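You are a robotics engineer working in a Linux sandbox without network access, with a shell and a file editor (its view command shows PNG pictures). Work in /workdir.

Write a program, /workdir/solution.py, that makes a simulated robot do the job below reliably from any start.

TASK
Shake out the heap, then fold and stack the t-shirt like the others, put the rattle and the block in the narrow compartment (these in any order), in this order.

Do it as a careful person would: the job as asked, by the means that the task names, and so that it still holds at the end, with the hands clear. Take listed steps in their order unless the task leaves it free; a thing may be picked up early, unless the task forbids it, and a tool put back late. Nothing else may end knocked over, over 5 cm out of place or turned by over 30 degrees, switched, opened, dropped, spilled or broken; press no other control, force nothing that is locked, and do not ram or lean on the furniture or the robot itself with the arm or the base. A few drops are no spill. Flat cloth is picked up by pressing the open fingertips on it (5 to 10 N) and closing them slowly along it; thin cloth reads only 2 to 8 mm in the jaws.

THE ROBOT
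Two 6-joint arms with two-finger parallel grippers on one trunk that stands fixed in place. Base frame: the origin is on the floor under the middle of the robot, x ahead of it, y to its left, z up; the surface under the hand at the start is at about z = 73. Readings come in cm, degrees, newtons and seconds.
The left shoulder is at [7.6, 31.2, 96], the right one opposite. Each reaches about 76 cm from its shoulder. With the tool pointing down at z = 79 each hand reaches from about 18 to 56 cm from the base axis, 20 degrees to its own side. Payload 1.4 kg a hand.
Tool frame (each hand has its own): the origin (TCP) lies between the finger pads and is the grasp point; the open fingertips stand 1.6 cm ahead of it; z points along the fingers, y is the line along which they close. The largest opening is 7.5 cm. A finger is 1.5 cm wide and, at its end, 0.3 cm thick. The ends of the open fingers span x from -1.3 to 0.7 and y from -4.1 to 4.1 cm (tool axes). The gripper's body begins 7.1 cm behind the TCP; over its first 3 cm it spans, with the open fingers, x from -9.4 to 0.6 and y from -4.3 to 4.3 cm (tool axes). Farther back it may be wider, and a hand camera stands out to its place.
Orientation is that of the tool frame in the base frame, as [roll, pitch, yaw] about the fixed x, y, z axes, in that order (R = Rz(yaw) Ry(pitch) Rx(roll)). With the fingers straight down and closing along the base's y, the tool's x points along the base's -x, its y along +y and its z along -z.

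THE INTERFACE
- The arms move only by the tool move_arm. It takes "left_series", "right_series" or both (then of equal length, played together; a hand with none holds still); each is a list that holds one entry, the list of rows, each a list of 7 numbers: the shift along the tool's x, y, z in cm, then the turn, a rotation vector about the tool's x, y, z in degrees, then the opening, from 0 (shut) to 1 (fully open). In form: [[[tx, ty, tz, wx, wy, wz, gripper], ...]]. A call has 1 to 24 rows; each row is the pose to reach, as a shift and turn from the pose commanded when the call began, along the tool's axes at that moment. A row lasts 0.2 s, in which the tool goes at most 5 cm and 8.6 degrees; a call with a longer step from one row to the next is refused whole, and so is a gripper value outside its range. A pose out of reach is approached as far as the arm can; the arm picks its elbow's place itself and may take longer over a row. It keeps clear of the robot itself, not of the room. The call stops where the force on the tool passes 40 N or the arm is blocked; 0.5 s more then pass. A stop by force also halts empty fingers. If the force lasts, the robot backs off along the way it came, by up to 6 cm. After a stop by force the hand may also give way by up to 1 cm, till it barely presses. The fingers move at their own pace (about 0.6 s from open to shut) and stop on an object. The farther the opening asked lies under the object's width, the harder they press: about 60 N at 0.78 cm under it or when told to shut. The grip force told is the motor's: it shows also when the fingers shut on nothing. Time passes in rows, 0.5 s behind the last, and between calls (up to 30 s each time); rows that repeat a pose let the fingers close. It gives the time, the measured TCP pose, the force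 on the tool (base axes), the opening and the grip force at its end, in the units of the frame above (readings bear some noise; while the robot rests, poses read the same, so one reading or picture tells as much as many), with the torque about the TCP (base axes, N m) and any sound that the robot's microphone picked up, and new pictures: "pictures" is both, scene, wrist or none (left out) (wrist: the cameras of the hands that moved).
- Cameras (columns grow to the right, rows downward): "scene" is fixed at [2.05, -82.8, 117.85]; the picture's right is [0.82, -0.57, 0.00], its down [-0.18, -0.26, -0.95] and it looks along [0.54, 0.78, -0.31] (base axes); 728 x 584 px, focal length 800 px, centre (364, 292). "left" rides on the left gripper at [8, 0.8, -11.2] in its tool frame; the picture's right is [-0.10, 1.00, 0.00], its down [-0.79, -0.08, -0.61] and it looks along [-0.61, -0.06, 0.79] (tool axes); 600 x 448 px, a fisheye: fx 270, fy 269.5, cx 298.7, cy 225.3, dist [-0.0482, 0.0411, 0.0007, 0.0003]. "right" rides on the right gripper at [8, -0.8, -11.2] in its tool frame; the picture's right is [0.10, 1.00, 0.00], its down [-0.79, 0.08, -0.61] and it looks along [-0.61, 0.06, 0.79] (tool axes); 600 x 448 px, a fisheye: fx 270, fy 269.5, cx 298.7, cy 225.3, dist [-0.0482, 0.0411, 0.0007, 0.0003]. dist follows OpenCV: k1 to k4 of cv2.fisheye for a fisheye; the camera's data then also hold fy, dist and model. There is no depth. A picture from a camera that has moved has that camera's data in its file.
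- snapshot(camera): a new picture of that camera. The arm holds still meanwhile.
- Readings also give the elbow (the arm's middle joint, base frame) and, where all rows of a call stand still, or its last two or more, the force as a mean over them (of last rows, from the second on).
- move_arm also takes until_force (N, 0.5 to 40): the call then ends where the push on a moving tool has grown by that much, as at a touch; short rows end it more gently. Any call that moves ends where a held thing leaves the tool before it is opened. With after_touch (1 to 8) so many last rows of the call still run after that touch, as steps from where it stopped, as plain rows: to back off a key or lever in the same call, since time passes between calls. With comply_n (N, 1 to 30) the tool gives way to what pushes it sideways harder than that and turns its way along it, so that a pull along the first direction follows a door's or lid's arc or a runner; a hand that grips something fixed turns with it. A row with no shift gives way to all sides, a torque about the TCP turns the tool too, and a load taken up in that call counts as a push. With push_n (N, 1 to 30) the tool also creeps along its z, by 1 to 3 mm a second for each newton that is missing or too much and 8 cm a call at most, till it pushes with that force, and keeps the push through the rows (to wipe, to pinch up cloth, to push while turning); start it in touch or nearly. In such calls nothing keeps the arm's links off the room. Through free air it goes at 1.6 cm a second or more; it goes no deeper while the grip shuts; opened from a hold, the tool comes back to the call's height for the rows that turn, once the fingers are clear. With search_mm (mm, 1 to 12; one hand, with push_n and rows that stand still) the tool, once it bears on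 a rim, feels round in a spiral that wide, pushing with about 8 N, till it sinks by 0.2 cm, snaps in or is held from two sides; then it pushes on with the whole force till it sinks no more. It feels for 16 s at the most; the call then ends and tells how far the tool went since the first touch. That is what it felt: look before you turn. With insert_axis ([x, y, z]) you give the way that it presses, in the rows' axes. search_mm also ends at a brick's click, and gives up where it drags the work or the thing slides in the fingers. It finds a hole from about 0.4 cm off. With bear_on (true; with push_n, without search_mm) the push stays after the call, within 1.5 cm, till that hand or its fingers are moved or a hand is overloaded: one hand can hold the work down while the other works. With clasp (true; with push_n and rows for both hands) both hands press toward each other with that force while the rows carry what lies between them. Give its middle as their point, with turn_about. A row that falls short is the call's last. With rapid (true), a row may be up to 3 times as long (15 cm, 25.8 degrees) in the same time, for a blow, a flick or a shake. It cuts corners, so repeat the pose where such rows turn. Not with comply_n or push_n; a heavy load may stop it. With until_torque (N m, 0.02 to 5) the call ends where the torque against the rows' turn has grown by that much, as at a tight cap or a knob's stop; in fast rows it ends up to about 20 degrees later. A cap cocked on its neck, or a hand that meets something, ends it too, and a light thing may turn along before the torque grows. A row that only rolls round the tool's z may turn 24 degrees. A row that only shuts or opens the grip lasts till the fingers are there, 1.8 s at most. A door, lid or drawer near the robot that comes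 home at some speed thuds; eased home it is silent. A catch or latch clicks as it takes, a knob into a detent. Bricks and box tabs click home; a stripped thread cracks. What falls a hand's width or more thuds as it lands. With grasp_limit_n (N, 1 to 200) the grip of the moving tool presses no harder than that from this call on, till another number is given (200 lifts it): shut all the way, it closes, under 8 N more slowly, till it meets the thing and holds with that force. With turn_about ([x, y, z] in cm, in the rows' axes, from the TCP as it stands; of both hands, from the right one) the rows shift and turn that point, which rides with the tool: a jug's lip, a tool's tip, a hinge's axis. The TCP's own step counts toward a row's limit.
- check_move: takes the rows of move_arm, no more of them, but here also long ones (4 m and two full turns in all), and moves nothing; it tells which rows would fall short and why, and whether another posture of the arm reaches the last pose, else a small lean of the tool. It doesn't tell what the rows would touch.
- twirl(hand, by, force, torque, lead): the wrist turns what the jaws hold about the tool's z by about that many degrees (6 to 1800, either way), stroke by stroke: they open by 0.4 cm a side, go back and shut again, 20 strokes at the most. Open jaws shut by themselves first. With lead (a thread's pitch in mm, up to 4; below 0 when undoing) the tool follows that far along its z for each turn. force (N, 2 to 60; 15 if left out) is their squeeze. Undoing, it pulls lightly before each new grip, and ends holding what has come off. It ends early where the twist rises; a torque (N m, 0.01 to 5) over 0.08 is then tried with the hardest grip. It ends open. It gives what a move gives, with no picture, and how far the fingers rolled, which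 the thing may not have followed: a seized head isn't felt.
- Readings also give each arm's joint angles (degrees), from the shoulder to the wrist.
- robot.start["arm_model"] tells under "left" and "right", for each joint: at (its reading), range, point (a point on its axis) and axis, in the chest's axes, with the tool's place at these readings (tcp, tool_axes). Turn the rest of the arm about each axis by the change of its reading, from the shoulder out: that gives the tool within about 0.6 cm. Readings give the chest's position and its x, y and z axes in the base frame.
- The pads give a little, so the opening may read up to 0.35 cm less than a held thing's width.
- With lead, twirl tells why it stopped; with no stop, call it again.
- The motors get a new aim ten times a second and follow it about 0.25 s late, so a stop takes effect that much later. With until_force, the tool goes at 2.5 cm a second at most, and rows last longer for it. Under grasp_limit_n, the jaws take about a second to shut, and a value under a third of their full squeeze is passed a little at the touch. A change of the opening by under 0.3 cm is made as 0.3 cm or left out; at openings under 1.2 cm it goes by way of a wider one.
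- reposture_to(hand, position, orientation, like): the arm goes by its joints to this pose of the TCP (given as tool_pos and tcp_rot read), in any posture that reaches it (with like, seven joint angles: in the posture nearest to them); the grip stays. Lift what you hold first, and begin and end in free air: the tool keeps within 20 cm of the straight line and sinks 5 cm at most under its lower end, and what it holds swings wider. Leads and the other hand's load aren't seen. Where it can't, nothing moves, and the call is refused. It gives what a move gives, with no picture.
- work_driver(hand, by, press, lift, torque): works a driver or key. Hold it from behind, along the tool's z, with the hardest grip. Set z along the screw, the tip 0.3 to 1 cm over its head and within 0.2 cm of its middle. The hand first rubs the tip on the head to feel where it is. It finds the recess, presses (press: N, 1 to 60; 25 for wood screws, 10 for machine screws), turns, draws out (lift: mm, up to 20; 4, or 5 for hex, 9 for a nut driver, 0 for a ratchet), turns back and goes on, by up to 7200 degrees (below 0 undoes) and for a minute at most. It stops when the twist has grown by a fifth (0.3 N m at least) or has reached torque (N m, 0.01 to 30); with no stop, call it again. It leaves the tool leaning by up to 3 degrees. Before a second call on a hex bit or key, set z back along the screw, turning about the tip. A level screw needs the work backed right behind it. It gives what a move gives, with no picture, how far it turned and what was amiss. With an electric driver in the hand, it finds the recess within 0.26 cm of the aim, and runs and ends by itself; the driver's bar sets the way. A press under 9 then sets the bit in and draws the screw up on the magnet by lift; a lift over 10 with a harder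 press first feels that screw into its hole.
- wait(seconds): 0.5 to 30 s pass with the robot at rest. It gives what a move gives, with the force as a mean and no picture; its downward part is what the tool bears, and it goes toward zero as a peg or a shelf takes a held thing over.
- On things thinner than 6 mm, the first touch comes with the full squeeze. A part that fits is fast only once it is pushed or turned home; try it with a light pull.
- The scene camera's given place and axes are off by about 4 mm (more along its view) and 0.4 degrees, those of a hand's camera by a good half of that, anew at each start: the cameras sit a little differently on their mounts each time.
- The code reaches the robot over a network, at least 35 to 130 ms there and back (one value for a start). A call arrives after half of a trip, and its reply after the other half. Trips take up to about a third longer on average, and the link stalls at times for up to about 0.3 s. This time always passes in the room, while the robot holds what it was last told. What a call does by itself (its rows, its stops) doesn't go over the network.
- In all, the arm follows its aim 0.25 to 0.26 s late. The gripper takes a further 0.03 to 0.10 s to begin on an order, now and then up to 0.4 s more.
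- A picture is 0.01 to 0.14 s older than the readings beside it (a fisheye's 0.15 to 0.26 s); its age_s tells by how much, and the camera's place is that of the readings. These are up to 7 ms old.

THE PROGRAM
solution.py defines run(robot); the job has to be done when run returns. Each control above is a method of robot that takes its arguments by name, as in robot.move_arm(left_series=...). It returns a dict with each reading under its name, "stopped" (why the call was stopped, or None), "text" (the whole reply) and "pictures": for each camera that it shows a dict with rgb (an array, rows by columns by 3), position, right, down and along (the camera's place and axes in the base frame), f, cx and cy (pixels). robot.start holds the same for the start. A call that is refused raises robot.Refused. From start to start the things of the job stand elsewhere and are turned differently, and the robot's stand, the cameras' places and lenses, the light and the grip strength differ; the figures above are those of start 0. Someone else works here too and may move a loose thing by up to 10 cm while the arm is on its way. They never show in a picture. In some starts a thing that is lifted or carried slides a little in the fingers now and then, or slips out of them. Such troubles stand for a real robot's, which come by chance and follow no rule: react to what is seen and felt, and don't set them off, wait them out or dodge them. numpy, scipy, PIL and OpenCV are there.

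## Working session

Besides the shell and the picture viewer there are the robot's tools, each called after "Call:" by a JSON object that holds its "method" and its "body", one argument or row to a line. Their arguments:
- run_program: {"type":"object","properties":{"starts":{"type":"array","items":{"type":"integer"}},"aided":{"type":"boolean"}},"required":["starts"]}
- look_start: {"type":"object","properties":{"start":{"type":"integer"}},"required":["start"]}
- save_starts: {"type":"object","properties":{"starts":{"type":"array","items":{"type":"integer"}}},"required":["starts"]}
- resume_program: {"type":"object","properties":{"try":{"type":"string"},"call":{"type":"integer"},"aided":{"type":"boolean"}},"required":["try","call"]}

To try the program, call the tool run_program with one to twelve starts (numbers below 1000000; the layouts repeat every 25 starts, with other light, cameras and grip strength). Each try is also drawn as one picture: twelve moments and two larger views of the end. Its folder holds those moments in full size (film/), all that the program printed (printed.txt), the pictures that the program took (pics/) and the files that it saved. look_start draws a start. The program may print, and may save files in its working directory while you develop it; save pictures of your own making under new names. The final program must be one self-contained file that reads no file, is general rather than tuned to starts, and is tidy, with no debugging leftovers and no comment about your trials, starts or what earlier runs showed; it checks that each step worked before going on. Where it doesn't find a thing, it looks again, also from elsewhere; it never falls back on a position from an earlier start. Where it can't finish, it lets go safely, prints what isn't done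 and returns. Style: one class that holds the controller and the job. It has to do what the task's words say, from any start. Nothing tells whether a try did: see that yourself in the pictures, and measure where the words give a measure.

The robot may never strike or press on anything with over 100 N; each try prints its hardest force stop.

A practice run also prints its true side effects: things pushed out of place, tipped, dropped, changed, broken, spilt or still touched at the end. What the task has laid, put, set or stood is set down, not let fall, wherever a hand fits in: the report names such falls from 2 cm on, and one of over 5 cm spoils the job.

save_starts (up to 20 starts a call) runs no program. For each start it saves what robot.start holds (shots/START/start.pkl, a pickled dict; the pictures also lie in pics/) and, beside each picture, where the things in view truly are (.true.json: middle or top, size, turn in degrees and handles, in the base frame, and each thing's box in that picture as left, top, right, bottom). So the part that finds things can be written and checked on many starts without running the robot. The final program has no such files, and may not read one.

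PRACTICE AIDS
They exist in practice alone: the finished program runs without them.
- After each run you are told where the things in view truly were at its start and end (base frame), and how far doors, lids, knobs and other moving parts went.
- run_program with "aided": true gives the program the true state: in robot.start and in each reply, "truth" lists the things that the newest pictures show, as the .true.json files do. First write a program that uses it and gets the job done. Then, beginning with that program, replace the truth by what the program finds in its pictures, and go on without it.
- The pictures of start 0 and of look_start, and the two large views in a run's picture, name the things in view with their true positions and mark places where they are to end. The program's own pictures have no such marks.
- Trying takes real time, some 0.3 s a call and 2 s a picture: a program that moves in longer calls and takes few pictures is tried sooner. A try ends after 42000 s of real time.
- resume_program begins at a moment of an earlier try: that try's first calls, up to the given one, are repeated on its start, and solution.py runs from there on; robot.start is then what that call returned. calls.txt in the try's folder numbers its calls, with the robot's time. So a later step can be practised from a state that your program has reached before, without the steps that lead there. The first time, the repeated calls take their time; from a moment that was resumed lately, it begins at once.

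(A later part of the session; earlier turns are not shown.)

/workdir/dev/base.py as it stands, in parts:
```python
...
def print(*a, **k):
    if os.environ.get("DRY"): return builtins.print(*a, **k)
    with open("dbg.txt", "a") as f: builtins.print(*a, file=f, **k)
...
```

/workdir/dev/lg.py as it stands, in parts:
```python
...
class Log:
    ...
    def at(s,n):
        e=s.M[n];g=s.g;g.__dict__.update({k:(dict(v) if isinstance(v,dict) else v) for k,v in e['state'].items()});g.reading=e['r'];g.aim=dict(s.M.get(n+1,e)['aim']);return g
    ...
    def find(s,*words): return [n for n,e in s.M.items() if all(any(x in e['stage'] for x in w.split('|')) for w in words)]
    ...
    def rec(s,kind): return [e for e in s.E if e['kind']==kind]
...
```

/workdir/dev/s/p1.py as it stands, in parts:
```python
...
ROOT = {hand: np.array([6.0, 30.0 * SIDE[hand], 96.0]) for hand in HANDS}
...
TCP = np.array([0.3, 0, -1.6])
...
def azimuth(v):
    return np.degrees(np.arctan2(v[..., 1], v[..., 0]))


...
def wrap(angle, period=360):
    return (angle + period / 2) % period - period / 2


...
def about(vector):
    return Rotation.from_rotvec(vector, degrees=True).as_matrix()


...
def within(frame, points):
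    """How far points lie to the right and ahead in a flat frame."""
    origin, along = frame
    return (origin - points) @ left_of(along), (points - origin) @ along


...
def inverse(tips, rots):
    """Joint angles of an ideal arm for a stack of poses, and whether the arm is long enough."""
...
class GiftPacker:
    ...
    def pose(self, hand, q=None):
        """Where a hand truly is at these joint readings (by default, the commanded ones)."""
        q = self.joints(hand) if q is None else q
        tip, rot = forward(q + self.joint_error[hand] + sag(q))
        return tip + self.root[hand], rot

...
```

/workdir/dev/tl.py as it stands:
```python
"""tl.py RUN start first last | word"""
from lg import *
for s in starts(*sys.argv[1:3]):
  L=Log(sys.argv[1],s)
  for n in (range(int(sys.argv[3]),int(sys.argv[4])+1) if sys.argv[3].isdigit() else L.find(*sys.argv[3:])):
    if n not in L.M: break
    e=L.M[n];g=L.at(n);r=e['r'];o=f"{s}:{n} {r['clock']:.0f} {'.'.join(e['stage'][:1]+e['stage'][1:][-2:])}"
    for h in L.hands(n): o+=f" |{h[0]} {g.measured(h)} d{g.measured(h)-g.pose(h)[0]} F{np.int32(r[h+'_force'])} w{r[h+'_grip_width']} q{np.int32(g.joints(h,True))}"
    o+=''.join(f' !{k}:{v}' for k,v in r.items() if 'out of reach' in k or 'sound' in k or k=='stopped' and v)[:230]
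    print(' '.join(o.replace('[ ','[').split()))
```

View /tmp/v.png

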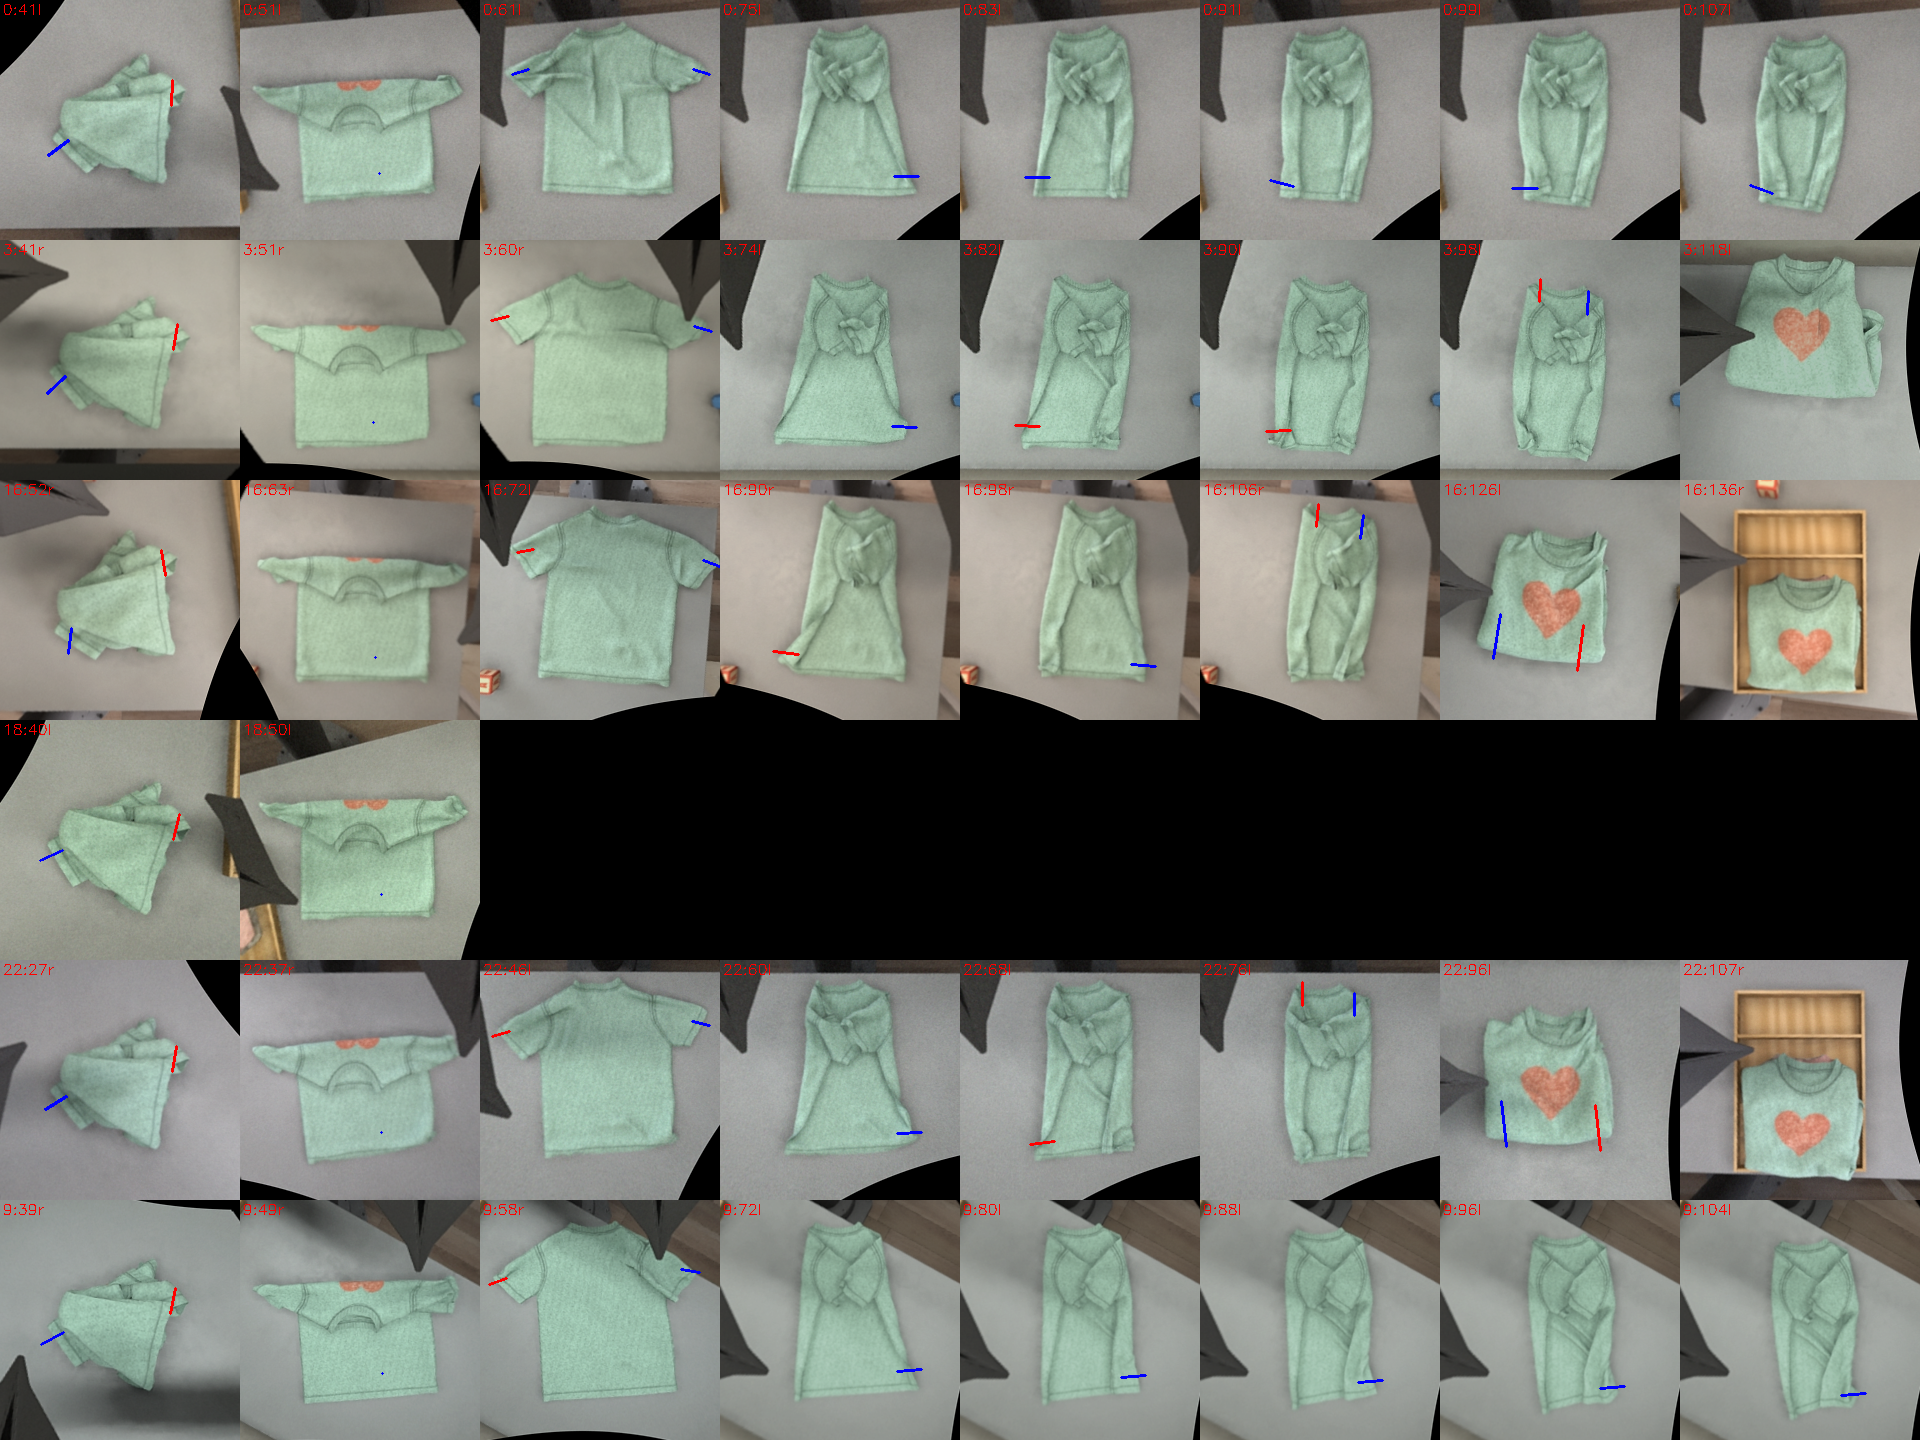

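```bash
cd /workdir/dev; python sv.py 020 4,6,8,10,15,20 0 9
```

```text
(no output)
```

View /tmp/v.png

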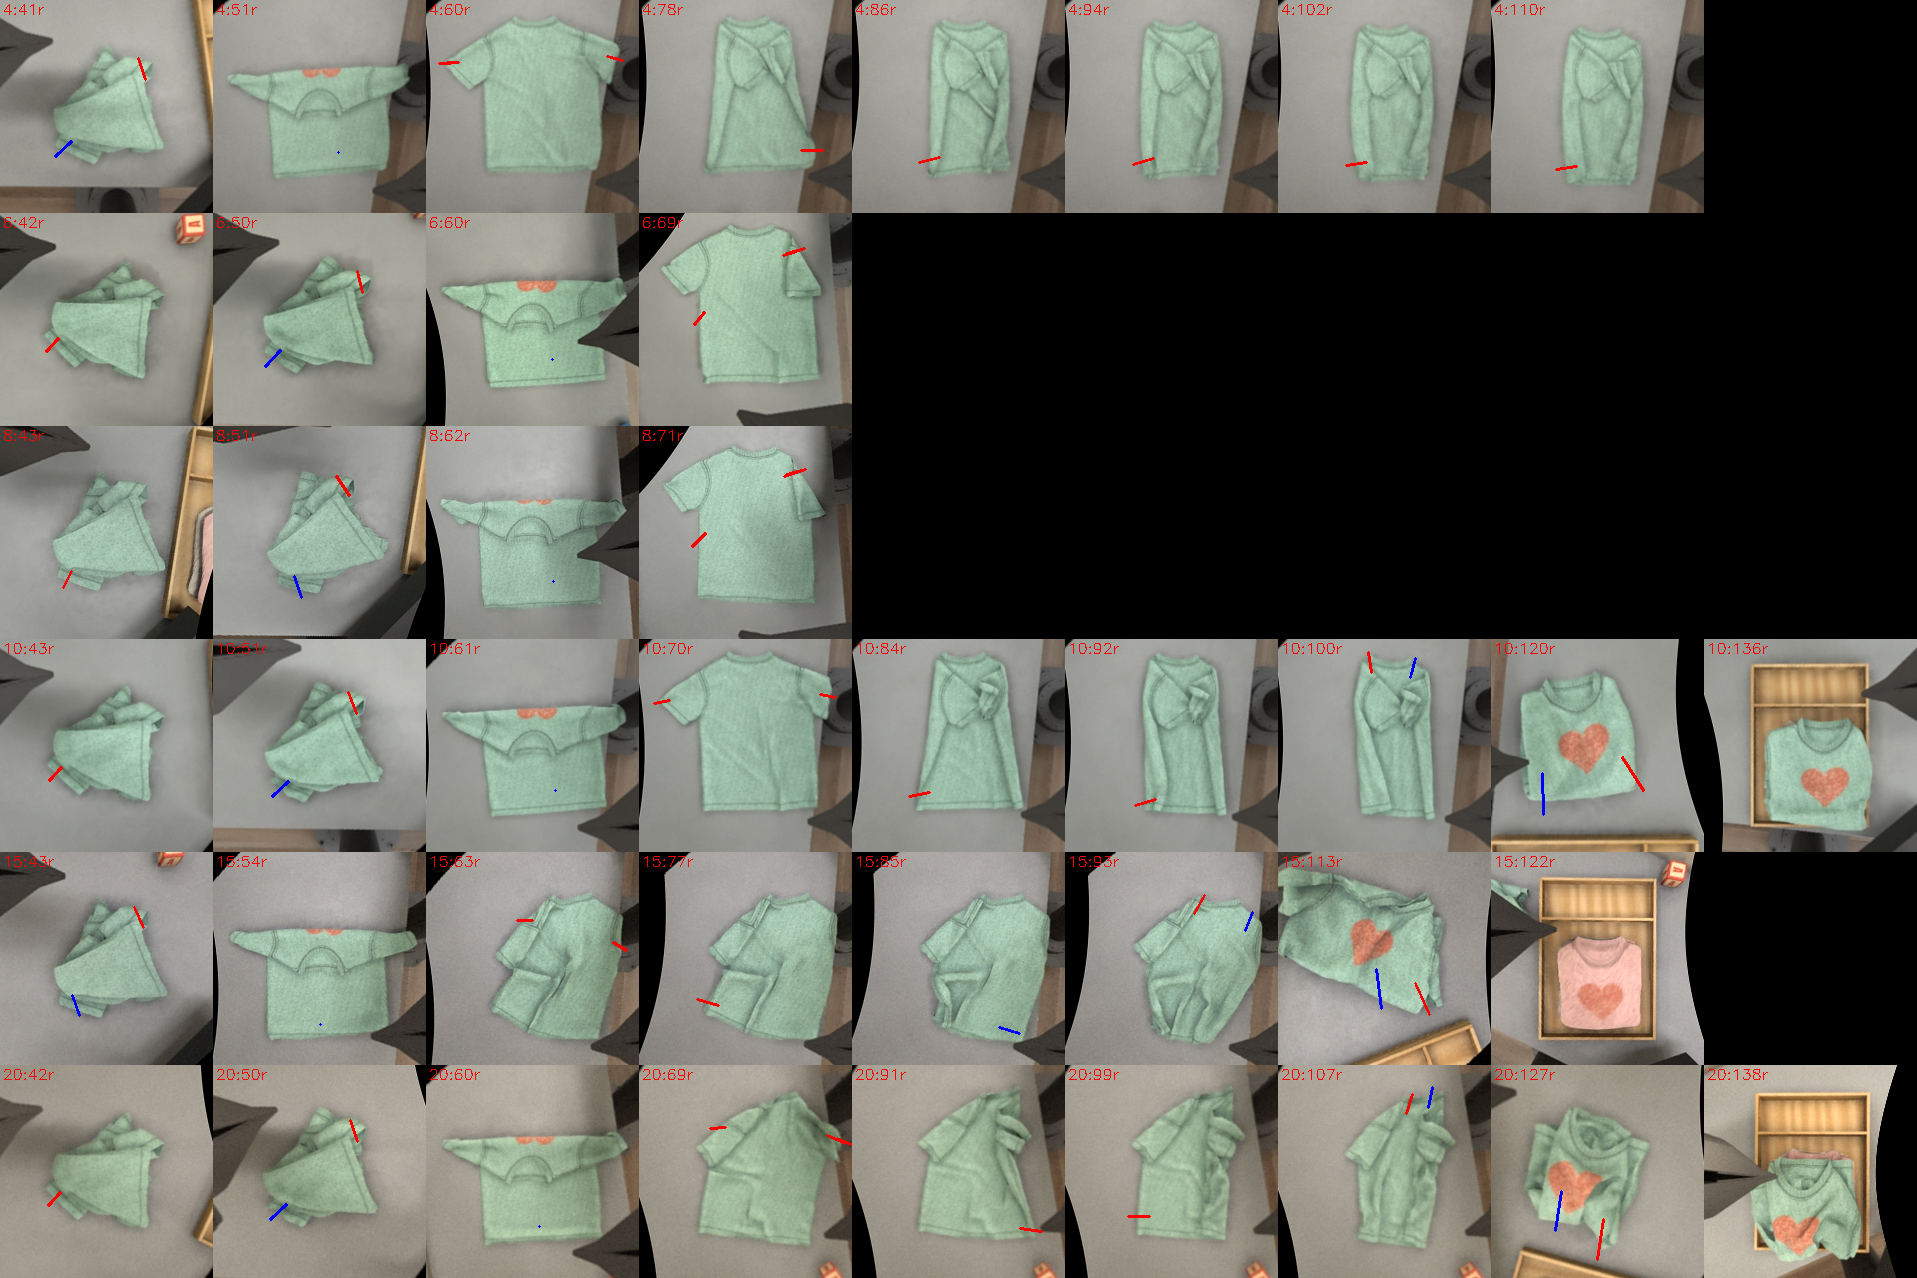

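```bash
cd /workdir/dev; python tl.py 020 22,4,6,15,20 brush; python tl.py 020 18 brush | cut -c1-330; python - <<'E'
from lg import *
for s in ('4','6','15','20'):
    L=Log('020',s);ns=L.find('brush');print(s,L.at(ns[0]).joint_error['right'])
    for n in ns[3:6:2]:
        g=L.at(n);p0,R0=L.M[n]['aim']['right'];sh=[e['out'] for e in L.rec('align') if e['n']<n][-1]
        for r in np.array(L.M[n]['kw']['right_series'][0])[::3]:
            R=R0@about(r[3:6]);p=p0+R0@(TCP+r[:3])-R@TCP;q=inverse(p-ROOT['right'],R[None])[0][0];p,R=g.pose('right',q)
            print('  ',np.array([*within(sh,p),p[2]]),'point az',round(wrap(azimuth(R[:,2])-azimuth(sh[1]))),'lean',round(np.degrees(np.arccos(-R[2,2]))),'wide az',round(wrap(azimuth(-R[:,0])-azimuth(sh[1]))),'el',round(np.degrees(np.arcsin(-R[2,0]))),end=';')
        print()
E
```

```text
22:38 86 smooth.reach.travel |l [60.4 8.9 78.8] d[-0.5 0.4 -0.4] F[-4 0 1] w0.0 q[-11 76 29 57 -43 -60] |r [56.4 2.8 80.4] d[0.1 0.1 0.3] F[-2 0 0] w0.0 q[26 65 47 38 32 46]
22:39 88 smooth.brush.lower |l [60.9 8.6 73.7] d[1.6 -0.6 3.2] F[2 0 4] w0.0 q[-10 74 46 36 -45 -60]
22:40 90 smooth.brush |r [56.3 3. 75.3] d[0. 0.2 0.4] F[3 1 0] w0.0 q[26 69 50 30 32 46]
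22:41 93 smooth.brush |r [27.6 1.1 80.1] d[0.3 0.3 -0. ] F[1 0 0] w0.0 q[48 16 137 -11 20 26]
22:42 96 smooth.brush |r [51. 3.8 75. ] d[-0.3 0.2 0.1] F[-2 -1 1] w0.0 q[29 58 73 17 30 43]
22:43 100 smooth.brush |r [33.1 26.8 79.5] d[0.1 -0. -0.6] F[1 1 -1] w0.0 q[61 55 94 -39 12 14]
22:44 101 smooth.brush.shift |l [59.2 9. 79.1] d[-0.2 -0.1 -0.4] F[0 0 0] w0.0 q[-11 67 45 48 -44 -60]
4:52 125 smooth.reach.travel |l [52. -5.3 79.1] d[-0.1 0.1 -0.1] F[-1 0 1] w0.0 q[-40 47 89 -4 10 7] |r [54. -12.5 80.3] d[-0.1 -0. 0.2] F[-2 0 0] w0.0 q[8 70 35 79 45 98]
4:53 127 smooth.brush.lower |l [52.6 -5.9 73.7] d[1.8 -1.5 3.2] F[0 1 4] w0.0 q[-40 55 93 -22 11 7]
4:54 128 smooth.brush |r [54.2 -12.5 75.4] d[0.1 0. 0.5] F[-3 0 0] w0.0 q[8 74 40 70 44 98]
4:55 132 smooth.brush |r [38.6 -37.1 79.9] d[0. 0. -0.2] F[1 0 0] w0.0 q[-19 39 93 68 26 112]
4:56 134 smooth.brush |r [50.5 -16.1 75.1] d[0. -0.1 0.2] F[0 0 0] w0.0 q[ 5 62 64 62 44 103]
4:57 138 smooth.brush |r [21. -17.2 80. ] d[0.1 -0. -0.1] F[0 1 0] w0.0 q[10 1 152 30 45 96]
4:58 139 smooth.brush.shift |l [50.8 -4.3 79.1] d[0. 0.1 -0.4] F[0 0 0] w0.0 q[-40 44 95 -7 11 7]
6:61 123 smooth.reach.travel |l [54.4 -6.7 78.9] d[-0.4 0.1 -0.3] F[-1 2 0] w0.0 q[-38 49 85 -6 0 0] |r [57.8 -13.6 80.5] d[-0. -0.1 0.4] F[1 0 1] w0.0 q[6 64 47 60 45 82]
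6:62 126 smooth.brush.lower |l [55.2 -7.2 73.4] d[1.7 -1.4 2.9] F[0 0 4] w0.0 q[-38 57 89 -22 0 0]
6:63 127 smooth.brush |r [58. -13.6 75.1] d[0.2 -0.1 0.2] F[-2 0 0] w0.0 q[6 69 50 52 45 82]
6:64 130 smooth.brush |r [46.5 -40.5 79.9] d[0. -0.2 -0.2] F[0 0 0] w0.0 q[-28 48 80 65 43 111]
6:65 133 smooth.brush |r [54.7 -17.8 75.3] d[-0.1 -0.2 0.4] F[-1 0 0] w0.0 q[2 60 66 49 46 88]
6:66 136 smooth.brush |r [25.9 -23.4 80. ] d[-0. 0. -0.1] F[-1 0 0] w0.0 q[-10 7 147 36 44 107]
6:67 138 smooth.brush.shift |l [53.4 -5.7 79.1] d[-0.1 0.2 -0.3] F[0 0 -1] w0.0 q[-37 46 91 -8 0 0]
15:55 125 smooth.reach.travel |l [58.9 -3.3 79.4] d[0.1 0.1 0.2] F[-2 1 0] w0.0 q[-28 60 59 19 -14 -13] |r [57.6 -10.5 80.3] d[0.2 0.2 0.2] F[0 0 -1] w0.0 q[9 61 54 50 46 72]
15:56 127 smooth.brush.lower |l [59.5 -3.8 73.6] d[2.1 -1.2 3.1] F[0 0 4] w0.0 q[-29 65 68 0 -14 -14]
15:57 128 smooth.brush |r [57.5 -10.5 75. ] d[0. 0.2 0.1] F[1 0 0] w0.0 q[9 65 58 41 46 72]
15:58 132 smooth.brush |r [32.8 -26. 79.9] d[0.1 -0.1 -0.2] F[0 0 -1] w0.0 q[-14 19 129 42 46 106]
15:59 134 smooth.brush |r [52.7 -12.2 74.9] d[0. 0. 0.] F[-2 0 0] w0.0 q[8 54 81 30 46 73]
15:60 138 smooth.brush |r [25.7 -0.4 80. ] d[0. -0. -0.1] F[1 1 0] w0.0 q[45 11 146 -16 30 32]
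15:61 139 smooth.brush.shift |l [57.3 -2.6 79.1] d[-0.1 -0. -0.4] F[-1 0 0] w0.0 q[-28 56 69 14 -15 -14]
20:61 126 smooth.reach.travel |l [59.8 -8.5 79.1] d[-0.1 0.2 -0.1] F[-3 2 0] w0.0 q[-30 77 28 33 -24 -26] |r [57. -15.4 80.3] d[-0. 0. 0.2] F[1 0 0] w0.0 q[5 69 36 73 42 87]
20:62 129 smooth.brush.lower |l [60.2 -8.9 73.6] d[1.7 -1.1 3.1] F[0 0 3] w0.0 q[-30 77 43 13 -24 -26]
20:63 130 smooth.brush |r [57. -15.4 75.3] d[0. 0. 0.4] F[2 0 0] w0.0 q[5 72 41 64 42 87]
20:64 133 smooth.brush |r [29.8 -25.3 80. ] d[0.1 -0.1 -0.1] F[0 0 -1] w0.0 q[-10 15 134 43 40 108]
20:65 136 smooth.brush |r [52. -16.1 74.9] d[0.1 -0.1 0. ] F[-2 0 0] w0.0 q[5 57 72 48 42 87]
20:66 140 smooth.brush |r [28.2 1.2 79.9] d[0.1 -0.1 -0.2] F[1 1 0] w0.0 q[43 19 131 -1 31 40]
20:67 141 smooth.brush.shift |l [58.3 -7.7 79.1] d[-0.2 0. -0.4] F[3 0 -1] w0.0 q[-30 68 46 24 -25 -26]
18:51 107 smooth.reach.travel |l [58.1 15.2 78.7] d[-0.4 -0.1 -0.5] F[2 0 0] w0.0 q[-4 76 29 70 -45 -77] |r [52.7 10.6 80.1] d[0.2 -0.4 -0. ] F[-2 -2 0] w0.0 q[36 56 68 11 21 21]
18:52 109 smooth.brush.lower |l [59.2 15.2 74.6] d[2.2 -0.6 3.9] F[-2 0 7] w0.0 q[-4 72 48 48 -48 -77]
18:53 110 smooth.brush |r [52.6 10.9 74.7] d[0.1 -0.1 -0.2] F[0 0 0] w0.0 q[36 63 68 4 21 20]
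18:54 114 smooth.brush |r [24.3 16.7 79.8] d[0.3 -0.2 -0.3] F[1 1 0] w0.0 q[65 33 114 -13 11 10]
18:55 116 smooth.brush |r [47.9 13.1 74.9] d[-0. -0.1 -0. ] F[0 0 0] w0.0 q[41 58 79 -1 17 17]
18:56 120 smooth.brush |r [35.1 37. 75.3] d[0. 0. 0.] F[0 -1 0] w0.0 q[70 85 36 -6 -8 36] !right hand out of reach, approached as far as the arm can:row 16 (row 16: the arm would meet the other arm; short by 1.6 cm and 9.0 degrees)
18:57 121 smooth.brush |r [35.1 37. 75.3] d[0. 0. 0.] F[0 -1 0] w0.0 q[70 85 36 -6 -8 36] !right hand out of reach, approached as far as the arm can:row 1 (row 1: the arm would meet the other arm; short by 0.9 cm and 4.0 degrees)
18:58 121 smooth.brush |r [35.1 37. 75.3] d[0. 0. 0.] F[0 0 0] w0.0 q[70 85 36 -6 -8 36] !right hand out of reach, approached as far as the arm can:row 1 (row 1: the arm would meet the other arm; short by 0.5 cm and 3.0 degrees)
4 [ 0.  -0.2 -0.1 -1.4  1.  -2. ]
   [-2.9 11.5 74. ] point az -128 lean 42 wide az -132 el 42;   [-3.6 18.6 74.1] point az -118 lean 32 wide az -134 el 31;   [-4.1 25.7 74.1] point az -116 lean 33 wide az -136 el 32;   [-4.6 32.9 74.1] point az -122 lean 34 wide az -153 el 30;   [-5.1 39.  75.2] point az -123 lean 37 wide az -155 el 32;
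   [-1.9 15.1 74.1] point az -136 lean 47 wide az -123 el 46;   [ 3.6 19.5 74.1] point az -129 lean 46 wide az -132 el 46;   [ 9.1 23.8 74.1] point az -123 lean 45 wide az -137 el 44;   [14.6 28.3 74.1] point az -123 lean 44 wide az -137 el 44;   [20.1 32.7 74.1] point az -118 lean 42 wide az -140 el 40;   [21.  33.5 80.1] point az -130 lean 46 wide az -130 el 46;
6 [0.  0.1 0.2 2.1 0.1 1.7]
   [-3.  11.6 74.1] point az -150 lean 46 wide az -150 el 46;   [-3.6 18.7 74.1] point az -150 lean 46 wide az -150 el 46;   [-4.1 25.8 74.1] point az -150 lean 46 wide az -150 el 46;   [-4.5 32.9 74.1] point az -158 lean 46 wide az -171 el 45;   [-4.9 39.  75.2] point az -155 lean 35 wide az -169 el 34;
   [-1.9 15.1 74.1] point az -156 lean 48 wide az -143 el 47;   [ 3.6 19.6 74.1] point az -148 lean 46 wide az -152 el 46;   [ 9.1 24.  74.1] point az -143 lean 45 wide az -157 el 44;   [14.6 28.5 74.1] point az -143 lean 45 wide az -157 el 44;   [20.1 32.9 74.1] point az -143 lean 45 wide az -157 el 44;   [21.  33.5 80.1] point az -150 lean 46 wide az -150 el 46;
15 [ 0.  -0.2 -0.1  0.9 -1.5  0.7]
   [-3.  11.6 74. ] point az -118 lean 45 wide az -122 el 45;   [-3.6 18.7 74.1] point az -113 lean 44 wide az -126 el 43;   [-4.1 25.9 74.1] point az -113 lean 44 wide az -126 el 43;   [-4.6 33.  74.1] point az -113 lean 45 wide az -127 el 44;   [-5.1 38.9 75.3] point az -114 lean 45 wide az -126 el 45;
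   [-1.9 15.1 74.1] point az -126 lean 49 wide az -113 el 48;   [ 3.7 19.5 74.1] point az -119 lean 45 wide az -121 el 45;   [ 9.2 23.9 74.1] point az -114 lean 42 wide az -125 el 41;   [14.7 28.3 74.1] point az -115 lean 41 wide az -124 el 41;   [20.1 32.7 74.1] point az -116 lean 40 wide az -123 el 40;   [21.  33.5 80.1] point az -120 lean 46 wide az -120 el 46;
20 [-0.   0.1  0.  -0.3 -0.3  2. ]
   [-2.8 10.3 74.1] point az -107 lean 44 wide az -94 el 43;   [-3.4 17.7 74.1] point az -97 lean 42 wide az -102 el 42;   [-4.  25.1 74.1] point az -92 lean 41 wide az -106 el 40;   [-4.6 32.5 74.1] point az -92 lean 41 wide az -106 el 41;   [-5.  38.9 75. ] point az -93 lean 42 wide az -105 el 41;
   [-1.9 15.1 74.1] point az -107 lean 44 wide az -94 el 43;   [ 3.7 19.4 74.1] point az -98 lean 41 wide az -101 el 41;   [ 9.2 23.8 74.1] point az -92 lean 39 wide az -105 el 38;   [14.7 28.3 74.1] point az -93 lean 38 wide az -104 el 37;   [20.1 32.7 74.1] point az -94 lean 37 wide az -104 el 37;   [21.  33.5 80.1] point az -100 lean 42 wide az -100 el 42;
```

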